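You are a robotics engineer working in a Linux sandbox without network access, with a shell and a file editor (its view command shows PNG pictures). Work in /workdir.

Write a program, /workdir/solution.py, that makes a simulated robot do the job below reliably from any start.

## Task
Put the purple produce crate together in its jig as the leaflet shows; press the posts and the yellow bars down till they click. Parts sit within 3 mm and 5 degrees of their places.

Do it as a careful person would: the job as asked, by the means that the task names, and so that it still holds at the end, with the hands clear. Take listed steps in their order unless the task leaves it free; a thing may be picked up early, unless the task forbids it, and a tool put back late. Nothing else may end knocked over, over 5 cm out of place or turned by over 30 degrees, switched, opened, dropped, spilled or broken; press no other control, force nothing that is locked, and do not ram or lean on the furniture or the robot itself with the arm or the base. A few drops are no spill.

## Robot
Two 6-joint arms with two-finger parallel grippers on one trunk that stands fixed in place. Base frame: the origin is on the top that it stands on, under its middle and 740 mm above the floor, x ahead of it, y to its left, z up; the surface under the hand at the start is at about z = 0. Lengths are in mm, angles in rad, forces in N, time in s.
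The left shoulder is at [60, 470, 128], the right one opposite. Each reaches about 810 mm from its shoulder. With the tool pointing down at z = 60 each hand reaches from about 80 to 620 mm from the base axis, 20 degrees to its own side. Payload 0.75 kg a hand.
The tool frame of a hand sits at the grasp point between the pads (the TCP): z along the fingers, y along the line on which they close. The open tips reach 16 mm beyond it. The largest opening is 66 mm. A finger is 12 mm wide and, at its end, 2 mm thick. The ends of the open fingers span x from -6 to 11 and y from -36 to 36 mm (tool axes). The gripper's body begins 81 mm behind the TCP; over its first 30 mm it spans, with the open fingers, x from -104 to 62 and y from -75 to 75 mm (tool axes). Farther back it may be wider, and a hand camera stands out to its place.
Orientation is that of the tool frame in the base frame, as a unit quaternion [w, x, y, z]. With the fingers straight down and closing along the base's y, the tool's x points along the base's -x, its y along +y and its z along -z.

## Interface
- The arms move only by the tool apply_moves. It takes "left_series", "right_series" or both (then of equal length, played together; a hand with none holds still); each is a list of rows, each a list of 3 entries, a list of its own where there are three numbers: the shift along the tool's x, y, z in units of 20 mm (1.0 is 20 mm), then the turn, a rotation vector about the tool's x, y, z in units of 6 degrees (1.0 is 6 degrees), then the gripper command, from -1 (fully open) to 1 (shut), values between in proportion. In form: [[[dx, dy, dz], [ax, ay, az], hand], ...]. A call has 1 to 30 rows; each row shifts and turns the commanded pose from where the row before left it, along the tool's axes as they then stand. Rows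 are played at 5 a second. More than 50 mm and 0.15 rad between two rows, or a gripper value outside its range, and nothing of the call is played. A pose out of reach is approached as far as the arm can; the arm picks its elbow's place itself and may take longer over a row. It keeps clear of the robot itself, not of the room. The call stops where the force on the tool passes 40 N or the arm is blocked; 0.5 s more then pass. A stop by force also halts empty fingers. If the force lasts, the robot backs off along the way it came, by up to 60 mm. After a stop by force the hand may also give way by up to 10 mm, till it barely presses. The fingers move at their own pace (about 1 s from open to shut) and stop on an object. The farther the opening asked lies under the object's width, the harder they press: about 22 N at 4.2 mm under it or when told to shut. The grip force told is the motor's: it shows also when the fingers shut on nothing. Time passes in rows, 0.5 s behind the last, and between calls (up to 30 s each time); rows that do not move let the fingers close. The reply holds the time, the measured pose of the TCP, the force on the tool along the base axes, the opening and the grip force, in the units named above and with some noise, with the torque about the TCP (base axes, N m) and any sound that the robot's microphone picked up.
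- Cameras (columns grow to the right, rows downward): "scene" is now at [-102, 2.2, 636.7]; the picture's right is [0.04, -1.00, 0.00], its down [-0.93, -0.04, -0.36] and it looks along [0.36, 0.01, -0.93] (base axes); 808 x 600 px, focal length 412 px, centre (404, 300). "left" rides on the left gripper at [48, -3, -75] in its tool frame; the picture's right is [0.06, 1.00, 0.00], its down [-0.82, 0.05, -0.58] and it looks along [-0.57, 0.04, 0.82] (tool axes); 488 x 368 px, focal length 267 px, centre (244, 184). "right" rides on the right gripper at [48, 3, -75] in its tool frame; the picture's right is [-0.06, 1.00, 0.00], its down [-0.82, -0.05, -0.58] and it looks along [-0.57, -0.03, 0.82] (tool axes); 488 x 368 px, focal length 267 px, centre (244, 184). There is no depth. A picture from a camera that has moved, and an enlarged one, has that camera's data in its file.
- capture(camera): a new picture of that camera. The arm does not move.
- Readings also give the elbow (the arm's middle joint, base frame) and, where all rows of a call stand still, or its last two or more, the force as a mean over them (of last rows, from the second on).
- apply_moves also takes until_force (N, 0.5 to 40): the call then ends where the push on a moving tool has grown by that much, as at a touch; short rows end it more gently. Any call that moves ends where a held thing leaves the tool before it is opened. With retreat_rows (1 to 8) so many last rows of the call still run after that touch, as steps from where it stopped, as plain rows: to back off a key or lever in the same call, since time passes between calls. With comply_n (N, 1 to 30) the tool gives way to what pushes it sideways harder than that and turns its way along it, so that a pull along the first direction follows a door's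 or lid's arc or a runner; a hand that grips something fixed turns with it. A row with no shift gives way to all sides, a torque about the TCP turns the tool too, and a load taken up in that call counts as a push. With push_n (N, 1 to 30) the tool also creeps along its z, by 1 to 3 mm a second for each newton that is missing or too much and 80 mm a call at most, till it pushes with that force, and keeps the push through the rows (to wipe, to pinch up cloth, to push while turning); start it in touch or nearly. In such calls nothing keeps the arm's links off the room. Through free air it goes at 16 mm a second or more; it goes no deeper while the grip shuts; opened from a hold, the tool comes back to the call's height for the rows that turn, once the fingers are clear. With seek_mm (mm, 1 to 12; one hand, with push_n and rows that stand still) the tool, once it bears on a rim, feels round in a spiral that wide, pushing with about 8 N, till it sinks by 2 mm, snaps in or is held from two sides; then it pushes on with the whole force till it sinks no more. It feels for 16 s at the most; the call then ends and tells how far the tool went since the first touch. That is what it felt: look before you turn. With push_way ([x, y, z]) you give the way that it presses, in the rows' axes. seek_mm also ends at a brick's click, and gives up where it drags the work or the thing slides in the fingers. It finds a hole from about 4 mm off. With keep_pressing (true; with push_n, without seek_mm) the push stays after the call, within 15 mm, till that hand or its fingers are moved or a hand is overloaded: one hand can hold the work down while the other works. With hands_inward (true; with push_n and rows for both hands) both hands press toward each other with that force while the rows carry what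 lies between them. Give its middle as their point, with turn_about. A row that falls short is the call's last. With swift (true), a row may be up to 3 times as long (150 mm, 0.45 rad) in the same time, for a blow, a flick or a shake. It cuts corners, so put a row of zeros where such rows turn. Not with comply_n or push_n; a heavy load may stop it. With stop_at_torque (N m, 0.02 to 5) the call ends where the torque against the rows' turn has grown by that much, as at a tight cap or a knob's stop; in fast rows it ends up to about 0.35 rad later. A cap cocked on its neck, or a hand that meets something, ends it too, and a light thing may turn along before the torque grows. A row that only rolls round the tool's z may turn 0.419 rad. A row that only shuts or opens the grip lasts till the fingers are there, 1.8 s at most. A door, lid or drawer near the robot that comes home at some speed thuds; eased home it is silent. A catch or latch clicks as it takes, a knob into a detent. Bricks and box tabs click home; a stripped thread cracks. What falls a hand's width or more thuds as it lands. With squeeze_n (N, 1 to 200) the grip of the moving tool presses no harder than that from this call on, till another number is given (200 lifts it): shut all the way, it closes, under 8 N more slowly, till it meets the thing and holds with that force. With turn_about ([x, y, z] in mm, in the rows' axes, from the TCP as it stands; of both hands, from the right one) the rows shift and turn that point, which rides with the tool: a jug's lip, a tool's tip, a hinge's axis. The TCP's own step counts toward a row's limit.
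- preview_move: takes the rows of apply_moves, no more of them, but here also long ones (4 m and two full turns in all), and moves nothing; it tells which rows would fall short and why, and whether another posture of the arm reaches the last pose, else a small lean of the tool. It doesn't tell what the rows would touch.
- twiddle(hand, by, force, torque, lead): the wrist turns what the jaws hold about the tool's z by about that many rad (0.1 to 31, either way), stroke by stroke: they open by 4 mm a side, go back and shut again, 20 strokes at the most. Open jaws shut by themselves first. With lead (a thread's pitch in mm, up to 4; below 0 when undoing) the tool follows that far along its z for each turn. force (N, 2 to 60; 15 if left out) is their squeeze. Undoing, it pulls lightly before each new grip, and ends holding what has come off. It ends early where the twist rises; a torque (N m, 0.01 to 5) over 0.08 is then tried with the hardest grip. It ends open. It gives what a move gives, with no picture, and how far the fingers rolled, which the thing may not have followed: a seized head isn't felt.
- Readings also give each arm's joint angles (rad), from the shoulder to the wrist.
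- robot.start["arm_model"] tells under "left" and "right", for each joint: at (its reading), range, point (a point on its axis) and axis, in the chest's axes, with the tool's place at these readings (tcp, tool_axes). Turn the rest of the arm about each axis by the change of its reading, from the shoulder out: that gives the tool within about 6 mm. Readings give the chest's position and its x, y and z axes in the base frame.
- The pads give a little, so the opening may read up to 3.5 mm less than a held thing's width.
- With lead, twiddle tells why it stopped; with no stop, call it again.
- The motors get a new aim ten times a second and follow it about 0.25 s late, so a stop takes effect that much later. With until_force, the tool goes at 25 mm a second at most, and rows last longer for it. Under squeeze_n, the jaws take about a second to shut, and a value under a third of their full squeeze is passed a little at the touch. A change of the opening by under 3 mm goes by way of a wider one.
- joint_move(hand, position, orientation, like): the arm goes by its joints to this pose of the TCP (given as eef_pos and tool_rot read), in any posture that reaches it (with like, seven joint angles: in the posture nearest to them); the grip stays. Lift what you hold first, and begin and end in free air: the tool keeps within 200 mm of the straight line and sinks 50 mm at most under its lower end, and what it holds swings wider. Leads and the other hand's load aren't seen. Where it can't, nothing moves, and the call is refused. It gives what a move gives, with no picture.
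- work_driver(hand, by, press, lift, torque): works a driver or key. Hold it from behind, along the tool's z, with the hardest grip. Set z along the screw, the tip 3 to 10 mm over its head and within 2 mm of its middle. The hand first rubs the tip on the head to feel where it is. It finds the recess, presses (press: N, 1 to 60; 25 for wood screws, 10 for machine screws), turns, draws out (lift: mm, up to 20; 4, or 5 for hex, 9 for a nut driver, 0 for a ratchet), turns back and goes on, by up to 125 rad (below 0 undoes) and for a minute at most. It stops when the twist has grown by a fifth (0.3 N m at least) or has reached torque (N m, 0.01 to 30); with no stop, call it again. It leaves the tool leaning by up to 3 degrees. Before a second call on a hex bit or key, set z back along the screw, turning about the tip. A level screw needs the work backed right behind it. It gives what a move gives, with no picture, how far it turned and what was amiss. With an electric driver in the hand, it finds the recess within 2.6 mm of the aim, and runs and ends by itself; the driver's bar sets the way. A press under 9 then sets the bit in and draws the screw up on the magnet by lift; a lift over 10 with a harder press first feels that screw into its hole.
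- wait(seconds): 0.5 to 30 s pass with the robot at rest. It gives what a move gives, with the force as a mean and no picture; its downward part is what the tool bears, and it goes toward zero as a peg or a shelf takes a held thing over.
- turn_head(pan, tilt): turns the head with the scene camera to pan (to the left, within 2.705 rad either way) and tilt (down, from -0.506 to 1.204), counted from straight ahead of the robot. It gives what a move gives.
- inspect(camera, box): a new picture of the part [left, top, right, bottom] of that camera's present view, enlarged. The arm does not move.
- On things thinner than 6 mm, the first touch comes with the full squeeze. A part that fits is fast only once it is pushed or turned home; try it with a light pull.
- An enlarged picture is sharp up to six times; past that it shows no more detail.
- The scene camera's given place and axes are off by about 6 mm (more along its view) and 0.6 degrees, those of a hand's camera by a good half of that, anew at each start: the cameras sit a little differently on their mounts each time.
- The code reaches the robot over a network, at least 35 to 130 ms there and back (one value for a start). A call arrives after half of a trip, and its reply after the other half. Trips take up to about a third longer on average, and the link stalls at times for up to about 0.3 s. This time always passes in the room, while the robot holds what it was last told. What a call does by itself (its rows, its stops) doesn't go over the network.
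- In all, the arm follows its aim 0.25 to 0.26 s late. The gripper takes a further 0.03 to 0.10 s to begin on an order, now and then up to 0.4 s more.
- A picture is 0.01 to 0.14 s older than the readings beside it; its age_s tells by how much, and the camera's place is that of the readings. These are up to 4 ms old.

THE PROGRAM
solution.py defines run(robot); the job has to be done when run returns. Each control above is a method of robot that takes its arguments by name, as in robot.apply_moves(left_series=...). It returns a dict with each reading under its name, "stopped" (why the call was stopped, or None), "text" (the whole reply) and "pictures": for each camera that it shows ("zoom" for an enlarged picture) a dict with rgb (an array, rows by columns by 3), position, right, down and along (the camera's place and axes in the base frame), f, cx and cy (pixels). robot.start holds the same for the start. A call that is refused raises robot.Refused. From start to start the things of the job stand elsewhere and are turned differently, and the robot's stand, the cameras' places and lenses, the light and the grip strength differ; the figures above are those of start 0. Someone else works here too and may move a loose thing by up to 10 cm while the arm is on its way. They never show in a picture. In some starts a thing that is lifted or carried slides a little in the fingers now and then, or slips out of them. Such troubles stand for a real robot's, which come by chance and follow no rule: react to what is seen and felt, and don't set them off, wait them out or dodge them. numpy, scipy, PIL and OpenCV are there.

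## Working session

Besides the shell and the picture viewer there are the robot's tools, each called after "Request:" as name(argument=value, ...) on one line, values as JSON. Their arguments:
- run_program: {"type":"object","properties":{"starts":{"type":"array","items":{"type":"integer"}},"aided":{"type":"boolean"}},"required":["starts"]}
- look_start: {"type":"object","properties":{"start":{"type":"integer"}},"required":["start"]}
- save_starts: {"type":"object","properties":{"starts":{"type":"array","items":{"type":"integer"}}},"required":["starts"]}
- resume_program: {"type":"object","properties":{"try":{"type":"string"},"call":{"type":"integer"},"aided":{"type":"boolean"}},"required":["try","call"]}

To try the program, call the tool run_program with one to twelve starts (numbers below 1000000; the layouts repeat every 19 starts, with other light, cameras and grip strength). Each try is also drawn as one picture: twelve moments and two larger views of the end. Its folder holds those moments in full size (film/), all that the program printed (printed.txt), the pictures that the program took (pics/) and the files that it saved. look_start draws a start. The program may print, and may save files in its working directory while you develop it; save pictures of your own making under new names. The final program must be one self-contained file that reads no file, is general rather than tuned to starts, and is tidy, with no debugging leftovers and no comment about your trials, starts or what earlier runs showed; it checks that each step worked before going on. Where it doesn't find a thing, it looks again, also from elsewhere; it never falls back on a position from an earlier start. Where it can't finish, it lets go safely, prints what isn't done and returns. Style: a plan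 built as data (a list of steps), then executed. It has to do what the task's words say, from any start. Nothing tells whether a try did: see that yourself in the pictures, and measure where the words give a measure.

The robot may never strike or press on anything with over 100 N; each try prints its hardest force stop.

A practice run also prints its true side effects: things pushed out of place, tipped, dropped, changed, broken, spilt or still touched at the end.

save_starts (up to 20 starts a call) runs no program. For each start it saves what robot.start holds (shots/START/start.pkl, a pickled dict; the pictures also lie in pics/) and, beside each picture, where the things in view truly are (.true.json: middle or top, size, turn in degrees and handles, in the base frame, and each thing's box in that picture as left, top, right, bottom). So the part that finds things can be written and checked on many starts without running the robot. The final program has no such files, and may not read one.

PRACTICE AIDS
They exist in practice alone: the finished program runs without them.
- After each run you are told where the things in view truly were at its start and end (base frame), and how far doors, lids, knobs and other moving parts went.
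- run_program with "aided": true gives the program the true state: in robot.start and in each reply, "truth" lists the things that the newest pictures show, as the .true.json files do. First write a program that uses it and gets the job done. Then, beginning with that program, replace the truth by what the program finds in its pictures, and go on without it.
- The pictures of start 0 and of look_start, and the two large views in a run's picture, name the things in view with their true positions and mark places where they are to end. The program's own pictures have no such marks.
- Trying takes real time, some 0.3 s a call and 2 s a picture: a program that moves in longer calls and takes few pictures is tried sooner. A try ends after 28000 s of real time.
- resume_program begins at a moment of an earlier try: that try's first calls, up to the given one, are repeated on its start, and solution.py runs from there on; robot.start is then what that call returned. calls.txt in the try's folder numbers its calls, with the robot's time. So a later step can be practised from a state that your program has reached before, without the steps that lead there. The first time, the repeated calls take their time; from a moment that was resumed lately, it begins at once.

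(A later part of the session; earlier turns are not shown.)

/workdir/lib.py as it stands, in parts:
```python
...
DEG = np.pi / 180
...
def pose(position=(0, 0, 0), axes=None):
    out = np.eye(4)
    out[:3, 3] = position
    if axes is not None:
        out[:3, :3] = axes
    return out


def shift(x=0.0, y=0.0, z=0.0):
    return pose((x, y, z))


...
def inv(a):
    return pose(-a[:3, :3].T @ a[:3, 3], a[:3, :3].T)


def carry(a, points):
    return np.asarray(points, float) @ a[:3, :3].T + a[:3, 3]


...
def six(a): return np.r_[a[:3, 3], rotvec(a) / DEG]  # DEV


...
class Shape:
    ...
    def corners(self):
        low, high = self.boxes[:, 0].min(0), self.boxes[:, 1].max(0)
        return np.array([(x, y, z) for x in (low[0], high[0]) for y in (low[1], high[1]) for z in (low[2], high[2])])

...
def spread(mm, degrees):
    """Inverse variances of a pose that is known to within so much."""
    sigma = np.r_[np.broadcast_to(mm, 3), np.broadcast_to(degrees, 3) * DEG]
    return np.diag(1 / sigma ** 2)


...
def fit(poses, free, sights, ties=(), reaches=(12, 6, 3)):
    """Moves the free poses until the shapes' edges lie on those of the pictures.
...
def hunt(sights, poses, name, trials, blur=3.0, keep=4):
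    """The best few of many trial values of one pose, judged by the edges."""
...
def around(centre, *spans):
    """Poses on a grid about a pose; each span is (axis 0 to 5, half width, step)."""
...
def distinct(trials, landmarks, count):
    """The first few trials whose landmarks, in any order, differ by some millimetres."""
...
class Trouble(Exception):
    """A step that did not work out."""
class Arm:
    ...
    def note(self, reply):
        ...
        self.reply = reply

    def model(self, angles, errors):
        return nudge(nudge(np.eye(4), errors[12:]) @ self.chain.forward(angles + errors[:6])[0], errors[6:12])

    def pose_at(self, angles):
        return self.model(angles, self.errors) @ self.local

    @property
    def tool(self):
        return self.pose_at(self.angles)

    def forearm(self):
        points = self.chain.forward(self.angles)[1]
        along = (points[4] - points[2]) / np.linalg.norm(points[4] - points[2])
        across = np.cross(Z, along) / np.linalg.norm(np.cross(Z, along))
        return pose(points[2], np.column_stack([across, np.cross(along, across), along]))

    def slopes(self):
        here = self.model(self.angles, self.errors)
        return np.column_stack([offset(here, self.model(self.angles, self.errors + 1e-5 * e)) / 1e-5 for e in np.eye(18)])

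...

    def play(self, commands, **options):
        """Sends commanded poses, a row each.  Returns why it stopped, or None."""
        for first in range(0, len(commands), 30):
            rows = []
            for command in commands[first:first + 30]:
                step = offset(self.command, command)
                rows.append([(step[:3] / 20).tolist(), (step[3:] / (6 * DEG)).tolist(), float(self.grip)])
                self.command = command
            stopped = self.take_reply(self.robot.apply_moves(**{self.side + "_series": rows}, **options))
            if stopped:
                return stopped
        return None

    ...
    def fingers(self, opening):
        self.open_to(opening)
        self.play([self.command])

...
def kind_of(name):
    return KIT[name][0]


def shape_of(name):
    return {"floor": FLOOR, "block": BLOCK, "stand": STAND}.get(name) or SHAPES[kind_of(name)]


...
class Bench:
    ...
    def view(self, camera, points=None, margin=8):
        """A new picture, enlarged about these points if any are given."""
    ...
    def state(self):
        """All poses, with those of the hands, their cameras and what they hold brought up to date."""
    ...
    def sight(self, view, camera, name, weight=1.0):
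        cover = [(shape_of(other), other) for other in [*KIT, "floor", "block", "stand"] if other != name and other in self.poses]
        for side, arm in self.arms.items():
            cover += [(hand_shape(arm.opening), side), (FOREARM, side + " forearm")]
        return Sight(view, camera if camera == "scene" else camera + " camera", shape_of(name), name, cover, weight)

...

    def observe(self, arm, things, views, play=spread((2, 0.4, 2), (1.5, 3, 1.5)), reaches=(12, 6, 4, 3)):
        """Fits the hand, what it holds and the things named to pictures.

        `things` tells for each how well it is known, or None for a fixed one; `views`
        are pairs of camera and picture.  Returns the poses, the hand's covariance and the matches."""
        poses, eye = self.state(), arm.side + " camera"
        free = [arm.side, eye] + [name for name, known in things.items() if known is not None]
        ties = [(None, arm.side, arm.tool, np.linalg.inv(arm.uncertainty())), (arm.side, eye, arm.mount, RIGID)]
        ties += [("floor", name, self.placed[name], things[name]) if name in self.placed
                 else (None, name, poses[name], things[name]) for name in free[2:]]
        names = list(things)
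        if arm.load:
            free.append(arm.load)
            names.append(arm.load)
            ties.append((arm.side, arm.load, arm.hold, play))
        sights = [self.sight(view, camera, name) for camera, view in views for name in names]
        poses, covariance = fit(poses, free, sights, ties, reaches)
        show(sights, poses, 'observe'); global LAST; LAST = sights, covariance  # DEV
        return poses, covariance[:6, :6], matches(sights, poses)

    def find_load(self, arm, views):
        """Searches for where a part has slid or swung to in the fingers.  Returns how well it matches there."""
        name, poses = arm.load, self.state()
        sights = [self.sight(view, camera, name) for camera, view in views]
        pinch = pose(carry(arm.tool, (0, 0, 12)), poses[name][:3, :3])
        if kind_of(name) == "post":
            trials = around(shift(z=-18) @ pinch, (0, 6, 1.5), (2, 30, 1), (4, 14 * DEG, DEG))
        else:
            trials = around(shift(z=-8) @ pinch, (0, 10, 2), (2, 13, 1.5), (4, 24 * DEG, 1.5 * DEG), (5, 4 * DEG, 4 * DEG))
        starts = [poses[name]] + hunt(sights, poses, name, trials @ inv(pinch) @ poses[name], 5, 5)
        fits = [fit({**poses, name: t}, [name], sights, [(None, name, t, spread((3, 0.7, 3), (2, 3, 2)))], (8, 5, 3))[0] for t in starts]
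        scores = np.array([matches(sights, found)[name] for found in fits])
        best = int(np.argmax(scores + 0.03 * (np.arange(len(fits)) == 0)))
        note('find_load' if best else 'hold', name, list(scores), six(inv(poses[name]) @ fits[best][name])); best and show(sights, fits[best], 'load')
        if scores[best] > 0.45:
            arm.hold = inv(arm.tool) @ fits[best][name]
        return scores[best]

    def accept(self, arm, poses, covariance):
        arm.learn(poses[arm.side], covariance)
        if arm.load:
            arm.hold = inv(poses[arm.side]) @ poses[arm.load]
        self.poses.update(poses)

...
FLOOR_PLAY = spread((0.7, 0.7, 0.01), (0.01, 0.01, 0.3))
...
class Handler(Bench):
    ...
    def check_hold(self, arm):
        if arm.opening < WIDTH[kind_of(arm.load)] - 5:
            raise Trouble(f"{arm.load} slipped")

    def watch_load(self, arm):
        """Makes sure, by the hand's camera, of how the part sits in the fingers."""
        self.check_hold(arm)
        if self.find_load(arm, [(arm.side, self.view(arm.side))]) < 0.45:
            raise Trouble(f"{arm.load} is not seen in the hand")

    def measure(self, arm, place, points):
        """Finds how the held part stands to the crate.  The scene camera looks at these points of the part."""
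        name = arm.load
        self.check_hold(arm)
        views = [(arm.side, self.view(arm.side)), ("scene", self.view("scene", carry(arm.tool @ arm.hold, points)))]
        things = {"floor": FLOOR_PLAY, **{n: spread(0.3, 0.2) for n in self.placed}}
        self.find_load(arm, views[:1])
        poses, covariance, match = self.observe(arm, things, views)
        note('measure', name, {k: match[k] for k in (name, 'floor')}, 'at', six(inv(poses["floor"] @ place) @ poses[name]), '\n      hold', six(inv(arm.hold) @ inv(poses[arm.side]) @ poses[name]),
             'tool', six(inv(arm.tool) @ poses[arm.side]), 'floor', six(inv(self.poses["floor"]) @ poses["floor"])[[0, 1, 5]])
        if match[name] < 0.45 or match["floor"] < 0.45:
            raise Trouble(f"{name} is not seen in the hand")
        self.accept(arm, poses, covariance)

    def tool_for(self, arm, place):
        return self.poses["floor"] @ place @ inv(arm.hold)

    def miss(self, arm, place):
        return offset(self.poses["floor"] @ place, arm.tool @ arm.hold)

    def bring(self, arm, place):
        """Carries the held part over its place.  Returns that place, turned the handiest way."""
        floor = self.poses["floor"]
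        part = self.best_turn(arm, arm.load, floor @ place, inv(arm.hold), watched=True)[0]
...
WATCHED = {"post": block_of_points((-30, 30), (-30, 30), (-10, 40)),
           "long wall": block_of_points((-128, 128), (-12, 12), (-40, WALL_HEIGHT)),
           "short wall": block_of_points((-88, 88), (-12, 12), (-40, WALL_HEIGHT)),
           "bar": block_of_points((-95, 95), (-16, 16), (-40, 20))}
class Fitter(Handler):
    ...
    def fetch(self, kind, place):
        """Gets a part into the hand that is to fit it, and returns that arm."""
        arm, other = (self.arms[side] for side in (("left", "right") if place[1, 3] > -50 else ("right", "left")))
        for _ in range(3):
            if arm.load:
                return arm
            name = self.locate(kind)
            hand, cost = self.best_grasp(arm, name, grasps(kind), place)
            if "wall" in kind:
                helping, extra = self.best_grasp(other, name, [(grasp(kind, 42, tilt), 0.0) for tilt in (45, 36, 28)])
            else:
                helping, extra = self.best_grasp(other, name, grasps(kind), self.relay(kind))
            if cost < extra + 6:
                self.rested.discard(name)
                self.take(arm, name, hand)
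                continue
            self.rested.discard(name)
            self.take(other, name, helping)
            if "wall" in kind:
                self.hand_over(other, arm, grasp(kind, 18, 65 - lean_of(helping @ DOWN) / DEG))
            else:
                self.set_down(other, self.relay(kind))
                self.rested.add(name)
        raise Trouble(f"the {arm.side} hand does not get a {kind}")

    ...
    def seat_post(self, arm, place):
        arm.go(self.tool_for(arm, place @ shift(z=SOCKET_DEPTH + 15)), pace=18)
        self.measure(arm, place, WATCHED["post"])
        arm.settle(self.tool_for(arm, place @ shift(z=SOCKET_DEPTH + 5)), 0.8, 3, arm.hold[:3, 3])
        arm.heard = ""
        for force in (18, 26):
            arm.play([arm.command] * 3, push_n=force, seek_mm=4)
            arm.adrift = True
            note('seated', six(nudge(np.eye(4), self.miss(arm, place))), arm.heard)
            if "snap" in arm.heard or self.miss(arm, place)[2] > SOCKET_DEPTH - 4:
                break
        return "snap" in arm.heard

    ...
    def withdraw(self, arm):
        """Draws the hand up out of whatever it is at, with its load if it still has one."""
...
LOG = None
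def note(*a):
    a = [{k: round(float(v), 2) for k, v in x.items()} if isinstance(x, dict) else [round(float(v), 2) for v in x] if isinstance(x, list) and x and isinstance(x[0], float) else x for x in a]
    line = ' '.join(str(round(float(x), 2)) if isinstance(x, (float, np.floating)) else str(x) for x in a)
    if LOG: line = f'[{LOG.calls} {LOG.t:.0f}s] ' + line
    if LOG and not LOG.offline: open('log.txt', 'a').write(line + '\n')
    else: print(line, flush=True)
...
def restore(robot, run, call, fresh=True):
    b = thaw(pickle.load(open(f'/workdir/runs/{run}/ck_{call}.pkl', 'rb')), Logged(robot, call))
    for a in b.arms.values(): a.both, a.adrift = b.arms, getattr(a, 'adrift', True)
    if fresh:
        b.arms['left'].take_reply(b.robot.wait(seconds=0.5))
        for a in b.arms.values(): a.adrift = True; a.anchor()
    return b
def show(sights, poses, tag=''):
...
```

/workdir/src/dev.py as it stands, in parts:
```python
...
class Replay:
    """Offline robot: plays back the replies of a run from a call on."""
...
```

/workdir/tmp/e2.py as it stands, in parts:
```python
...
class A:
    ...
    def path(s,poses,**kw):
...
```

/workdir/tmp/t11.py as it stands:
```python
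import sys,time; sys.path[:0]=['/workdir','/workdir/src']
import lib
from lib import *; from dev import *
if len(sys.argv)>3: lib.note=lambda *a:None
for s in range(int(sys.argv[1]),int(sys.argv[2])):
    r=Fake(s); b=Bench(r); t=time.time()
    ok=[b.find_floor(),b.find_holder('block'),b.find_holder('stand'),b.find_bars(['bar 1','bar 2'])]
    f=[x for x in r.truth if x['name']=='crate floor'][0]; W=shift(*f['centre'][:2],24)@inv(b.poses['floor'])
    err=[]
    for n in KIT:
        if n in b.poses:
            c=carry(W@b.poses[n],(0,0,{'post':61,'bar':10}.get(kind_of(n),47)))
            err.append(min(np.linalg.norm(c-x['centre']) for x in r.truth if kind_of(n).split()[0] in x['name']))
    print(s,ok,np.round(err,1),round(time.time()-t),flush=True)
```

View /workdir/start0/pics/000_scene.png

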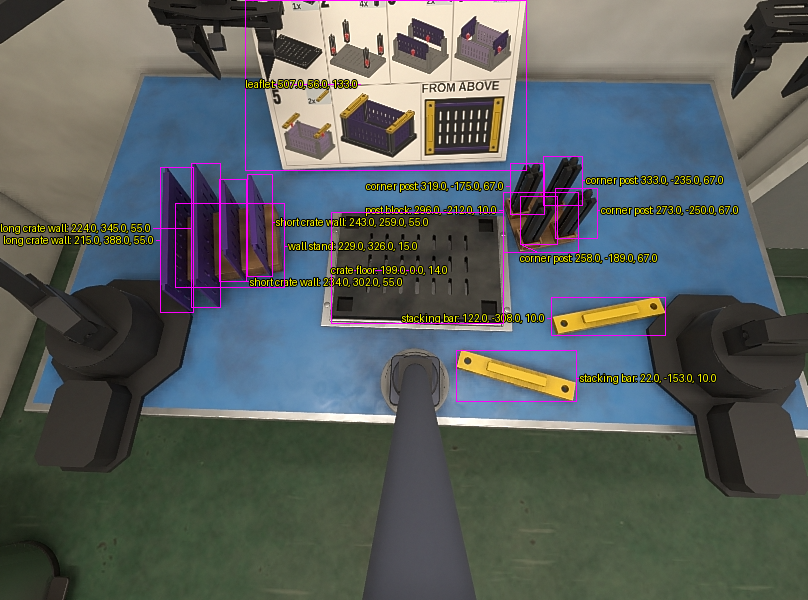

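```bash
cd /workdir; cp -r src tmp/src_v2; python3 - <<'EOF'
import re
def sub(path, old, new):
    s=open(path).read(); assert s.count(old)==1,(path,old,s.count(old)); open(path,'w').write(s.replace(old,new))
e='src/e_eyes.py'
s=open(e).read()
a=s.index('    def find_load(self'); b=s.index('    def accept(self')
s=s[:a]+'''    def holds(self, arm, view):
        """Searches the hand's picture for how the part sits in the fingers, for it may have slid
        or swung.  Returns poses in the hand with their matches; the first is near the old one."""
        name, poses = arm.load, self.state()
        sights = [self.sight(view, arm.side, name)]
        pinch = pose(carry(arm.tool, (0, 0, 12)), poses[name][:3, :3])
        if kind_of(name) == "post":
            trials = around(shift(z=-18) @ pinch, (0, 6, 1.5), (2, 30, 1), (4, 14 * DEG, DEG))
        else:
            trials = around(shift(z=-8) @ pinch, (0, 10, 2), (2, 13, 1.5), (4, 24 * DEG, 1.5 * DEG), (5, 4 * DEG, 4 * DEG))
        starts = [poses[name]] + hunt(sights, poses, name, trials @ inv(pinch) @ poses[name], 5, 5)
        fits = [fit({**poses, name: t}, [name], sights, [(None, name, t, spread((3, 0.7, 3), (2, 3, 2)))], (8, 5, 3))[0] for t in starts]
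        return [(inv(arm.tool) @ found[name], sights[0].match(found)) for found in fits]

'''+s[b:]
open(e,'w').write(s)
f='src/f_skills.py'
s=open(f).read()
a=s.index('    def watch_load(self'); b=s.index('    def tool_for(self')
s=s[:a]+'''    def watch_load(self, arm):
        """Makes sure, by the hand's camera, of how the part sits in the fingers."""
        self.check_hold(arm)
        holds = self.holds(arm, self.view(arm.side))
        hold, match = max(holds, key=lambda item: item[1] + 0.14 * (item is holds[0]))
        note('hold' if hold is holds[0][0] else 'SLID', arm.load, [m for _, m in holds], six(inv(arm.hold) @ hold))
        if match < 0.45:
            raise Trouble(f"{arm.load} is not seen in the hand")
        arm.hold = hold

    def measure(self, arm, place, points):
        """Finds how the held part stands to the crate.  The scene camera looks at these points of the part."""
        name = arm.load
        self.check_hold(arm)
        views = [(arm.side, self.view(arm.side)), ("scene", self.view("scene", carry(arm.tool @ arm.hold, points)))]
        things = {"floor": FLOOR_PLAY, **{n: spread(0.3, 0.2) for n in self.placed}}
        holds = sorted(self.holds(arm, views[0][1]), key=lambda item: -item[1])
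        likely = [arm.hold] + [hold for hold, match in holds if match > holds[0][1] - 0.12]
        results = [self.observe(arm, things, views, hold) for hold in distinct(likely, lambda h: carry(h, 2 * shape_of(name).corners()), 3)]
        poses, covariance, match = max(results, key=lambda result: result[2][name] + 0.02 * (result is results[0]))
        show(LAST[0], poses, 'measure')  # DEV
        note('measure', name, [r[2][name] for r in results], match['floor'], 'at', six(inv(poses["floor"] @ place) @ poses[name]), '\\n      hold', six(inv(arm.hold) @ inv(poses[arm.side]) @ poses[name]),
             'tool', six(inv(arm.tool) @ poses[arm.side]), 'floor', six(inv(self.poses["floor"]) @ poses["floor"])[[0, 1, 5]])
        if match[name] < 0.45 or match["floor"] < 0.45:
            raise Trouble(f"{name} is not seen in the hand")
        self.accept(arm, poses, covariance)

'''+s[b:]
open(f,'w').write(s)
sub(e,'''    def observe(self, arm, things, views, play=spread((2, 0.4, 2), (1.5, 3, 1.5)), reaches=(12, 6, 4, 3)):
        """Fits the hand, what it holds and the things named to pictures.
''','''    def observe(self, arm, things, views, hold=None, reaches=(12, 6, 4, 3)):
        """Fits the hand, what it holds (about so) and the things named to pictures.
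''')
sub(e,'''            ties.append((arm.side, arm.load, arm.hold, play))
''','''            poses[arm.load] = arm.tool @ hold
            ties.append((arm.side, arm.load, hold, spread((2, 0.4, 2), (1.5, 3, 1.5))))
''')
sub(e,"show(sights, poses, 'observe'); global LAST","arm.load or show(sights, poses, 'observe'); global LAST")
d='src/d_arm.py'
sub(d,'''    def play(self, commands''','''    @property
    def latched(self):
        """Whether a part was heard to snap in, and not to pop out again."""
        return self.heard.rfind("snap") > self.heard.rfind("pop")

    def play(self, commands''')
g='src/g_fit.py'
s=open(g).read()
s=s.replace('''        arm.heard = ""\n''','').replace('"snap" in arm.heard','arm.latched')
open(g,'w').write(s)
sub(g,'''        for _ in range(3):
            if seat(arm, place):
                break
            note('SEAT FAILED', name)
            self.withdraw(arm)
        else:
            raise Trouble(f"{name} does not go in")
''','''        arm.heard = ""
        try:
            if not seat(arm, place):
                raise Trouble(f"{name} does not go in")
        except Trouble:
            if not arm.latched:
                raise
''')
EOF
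./build.sh tmp/whole.py
cat > tmp/t20.py <<'EOF'
"""measure on the pictures of earlier runs"""
import sys,time,re; sys.path[:0]=['/workdir','/workdir/src']
import lib; from lib import *
import dev
def at(run,ck,c,label):
    r=dev.Replay(run,ck); b=restore(r,run,ck,False); lib.LOG.offline=True
    for a in b.arms.values(): a.trim=np.zeros((2,6)); a.__dict__.pop('lag',0)
    arm=[a for a in b.arms.values() if a.load][0]
    k=max(x for x in r.log if x<c-1 and 'left_eef_pos' in r.log[x][2])
    for a in b.arms.values(): a.note(r.log[k][2])
    r.n=c-2; lib.LOG.calls=c-2; t=time.time()
    try: b.measure(arm,inv(b.poses['floor'])@arm.tool@arm.hold,WATCHED[kind_of(arm.load)])
    except Trouble as e: print('TROUBLE',e)
    print('      was',label,round(time.time()-t,1))
for run in sys.argv[1:]:
    L=open(f'/workdir/runs/{run}/log.txt').read().split('\n'); print(run)
    for i,l in enumerate(L):
        if 'checkpoint in hand' in l:
            ck=int(l[1:].split()[0]); j=[j for j in range(i,len(L)) if ' measure ' in L[j]][0]
            at(run,ck,int(L[j][1:].split()[0]),L[j+1].split('tool')[0])
EOF
python3 tmp/t20.py 015_start28 015_start29 2>&1 | cut -c1-150 | sed 's/ at \[.*//; s/ tool .*//' | paste - - - | cut -c1-220
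```

```text
015_start28	[74 0s] measure post 2 [0.8, 0.71] 0.88	      hold [-0.01 -0.12 -0.15 -0.11  0.07 -0.05]
      was       hold [-0.01 -0.12 -0.15 -0.11  0.07 -0.05]  0.6	[126 0s] measure post 3 [0.78] 0.83	      hold [-0.15 -0.2   0.23 -0.07 -0.06 -0.43]
      was       hold [-0.15 -0.2   0.23 -0.07 -0.06 -0.43]  0.5	[154 0s] measure post 4 [0.83] 0.9	      hold [-0.23 -0.05  0.34  0.03 -0.02 -0.55]
      was       hold [-0.23 -0.05  0.34  0.03 -0.02 -0.55]  0.5	[181 0s] measure post 1 [0.84] 0.86	      hold [-0.47  0.12  0.35  0.06  0.13  0.25]
      was       hold [-0.47  0.12  0.35  0.06  0.13  0.25]  0.6	[213 0s] measure long wall 2 [0.45, 0.9, 0.43] 0.72	      hold [ 5.38 -0.35 -2.91 -0.18 -4.05  0.  ]
      was       hold [ 0.32 -0.17 -0.7  -0.27 -0.17  0.17]  0.9	[248 0s] measure long wall 1 [0.88, 0.49] 0.68	      hold [ 0.25 -0.07  0.56 -0.04 -0.87  0.05]
      was       hold [ 0.25 -0.07  0.56 -0.04 -0.87  0.05]  0.8	[281 0s] measure short wall 2 [0.86, 0.54] 0.7	      hold [-1.    0.28  0.18  0.19  0.08  0.13]
      was       hold [-1.    0.28  0.18  0.19  0.08  0.13]  0.8	[330 0s] measure short wall 1 [0.75, 0.51, 0.78] 0.73	      hold [ 3.68 -0.64 -3.8  -0.64 -1.63  0.02]
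      was       hold [ 0.63 -0.45  0.83 -0.54 -0.99 -0.29]  1.1	[390 0s] measure bar 1 [0.81] 0.71	      hold [ 0.29  0.05 -0.38  0.28  0.    0.05]
      was       hold [ 0.29  0.05 -0.38  0.28  0.    0.05]  0.8	[420 0s] measure bar 2 [0.84, 0.61] 0.72	      hold [ 0.21 -0.03 -0.27 -0.31  0.15 -0.05]
      was       hold [ 0.21 -0.03 -0.27 -0.31  0.15 -0.05]  1.2	015_start29	[73 0s] measure post 2 [0.75, 0.73, 0.7] 0.85
      hold [-1.43  0.28 -1.21  0.58  0.47 -0.26]	      was       hold [-1.43  0.28 -1.21  0.58  0.47 -0.26]  0.7	[123 0s] measure post 1 [0.74, 0.54] 0.75
      hold [-0.16 -0.23  0.4  -0.11 -0.11 -0.11]	      was       hold [-0.16 -0.23  0.4  -0.11 -0.11 -0.11]  0.6	[150 0s] measure post 3 [0.77, 0.53] 0.88
      hold [-0.28 -0.18  0.09 -0.09  0.1  -0.41]	      was       hold [-0.28 -0.18  0.09 -0.09  0.1  -0.41]  0.7	[176 0s] measure post 4 [0.44, 0.76] 0.84
      hold [ -0.81   0.41 -22.08   0.24   0.07   0.67]	      was       hold [-0.31  0.16  0.39  0.04 -0.44  0.81]  0.7	[193 0s] measure post 4 [0.5, 0.75] 0.83
      hold [ -1.35  -0.38 -21.21  -0.24   0.95   0.16]	      was       hold [-1.12 -0.11 -1.6  -0.27  0.68  0.89]  0.8	[208 0s] measure post 4 [0.58, 0.76] 0.82
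      hold [ -1.31  -0.5  -16.32  -0.18   1.05  -0.43]	      was       hold [-1.31 -0.18 -0.61 -0.16  1.    0.47]  0.7	
```

```bash
cd /workdir; (python3 tmp/t11.py 0 10 q > tmp/o1.txt 2>&1 &  python3 tmp/t11.py 10 19 q > tmp/o2.txt 2>&1; wait); cat tmp/o1.txt tmp/o2.txt
```

```text
0 [True, True, True, True] [1.  1.7 0.8 1.5 0.4 0.6 0.9 2.5 0.6 0.7] 5
1 [True, True, True, True] [3.6 3.6 3.3 3.4 0.2 0.3 1.  0.5 3.1 3.5] 5
2 [True, True, True, True] [1.3 1.5 1.2 1.2 0.5 0.6 0.5 1.1 0.6 1.5] 5
3 [True, True, True, True] [0.6 0.2 0.6 0.2 1.8 1.8 1.  1.  1.7 0.5] 5
4 [True, True, True, True] [0.6 0.7 0.8 0.8 0.7 0.6 1.1 1.3 0.1 0.6] 5
5 [True, True, True, True] [1.2 1.2 1.5 1.4 2.  3.7 2.  1.3 1.  0.9] 5
6 [True, True, True, True] [1.  1.3 1.4 1.3 0.6 0.9 0.5 0.4 0.7 0.4] 5
7 [True, True, True, True] [1.7 1.2 1.3 1.6 0.3 0.4 0.4 0.6 1.4 0.7] 4
8 [True, True, True, True] [0.4 0.5 0.5 0.1 0.5 0.8 0.7 0.5 1.1 0.6] 5
9 [True, True, True, True] [1.2 1.1 1.7 1.7 2.3 1.1 0.9 0.6 0.9 0.9] 5
10 [True, True, True, True] [0.3 1.1 1.1 1.2 1.1 0.5 1.1 1.5 0.8 0.4] 5
11 [True, True, True, True] [0.7 0.7 0.2 0.5 0.6 1.3 1.4 1.7 0.6 0.5] 5
12 [True, True, True, True] [2.  2.3 1.8 1.5 0.9 1.1 0.8 0.8 0.8 1.1] 5
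13 [True, True, True, True] [0.6 1.3 0.7 0.7 1.7 2.  1.5 0.9 0.2 0.5] 5
14 [True, True, True, True] [1.4 0.9 0.8 0.4 2.2 1.9 2.2 1.4 0.6 1.6] 5
15 [True, True, True, True] [0.9 1.  0.6 0.3 0.9 0.1 0.4 2.2 0.5 1. ] 5
16 [True, True, True, True] [1.3 1.1 1.3 1.5 0.8 1.1 1.2 0.8 0.4 1.5] 5
17 [True, True, True, True] [0.3 0.4 0.9 0.8 0.6 1.6 1.8 0.4 1.1 0.6] 5
18 [True, True, True, True] [2.  2.  1.9 1.7 1.8 2.  2.2 1.9 0.5 0.8] 5
```

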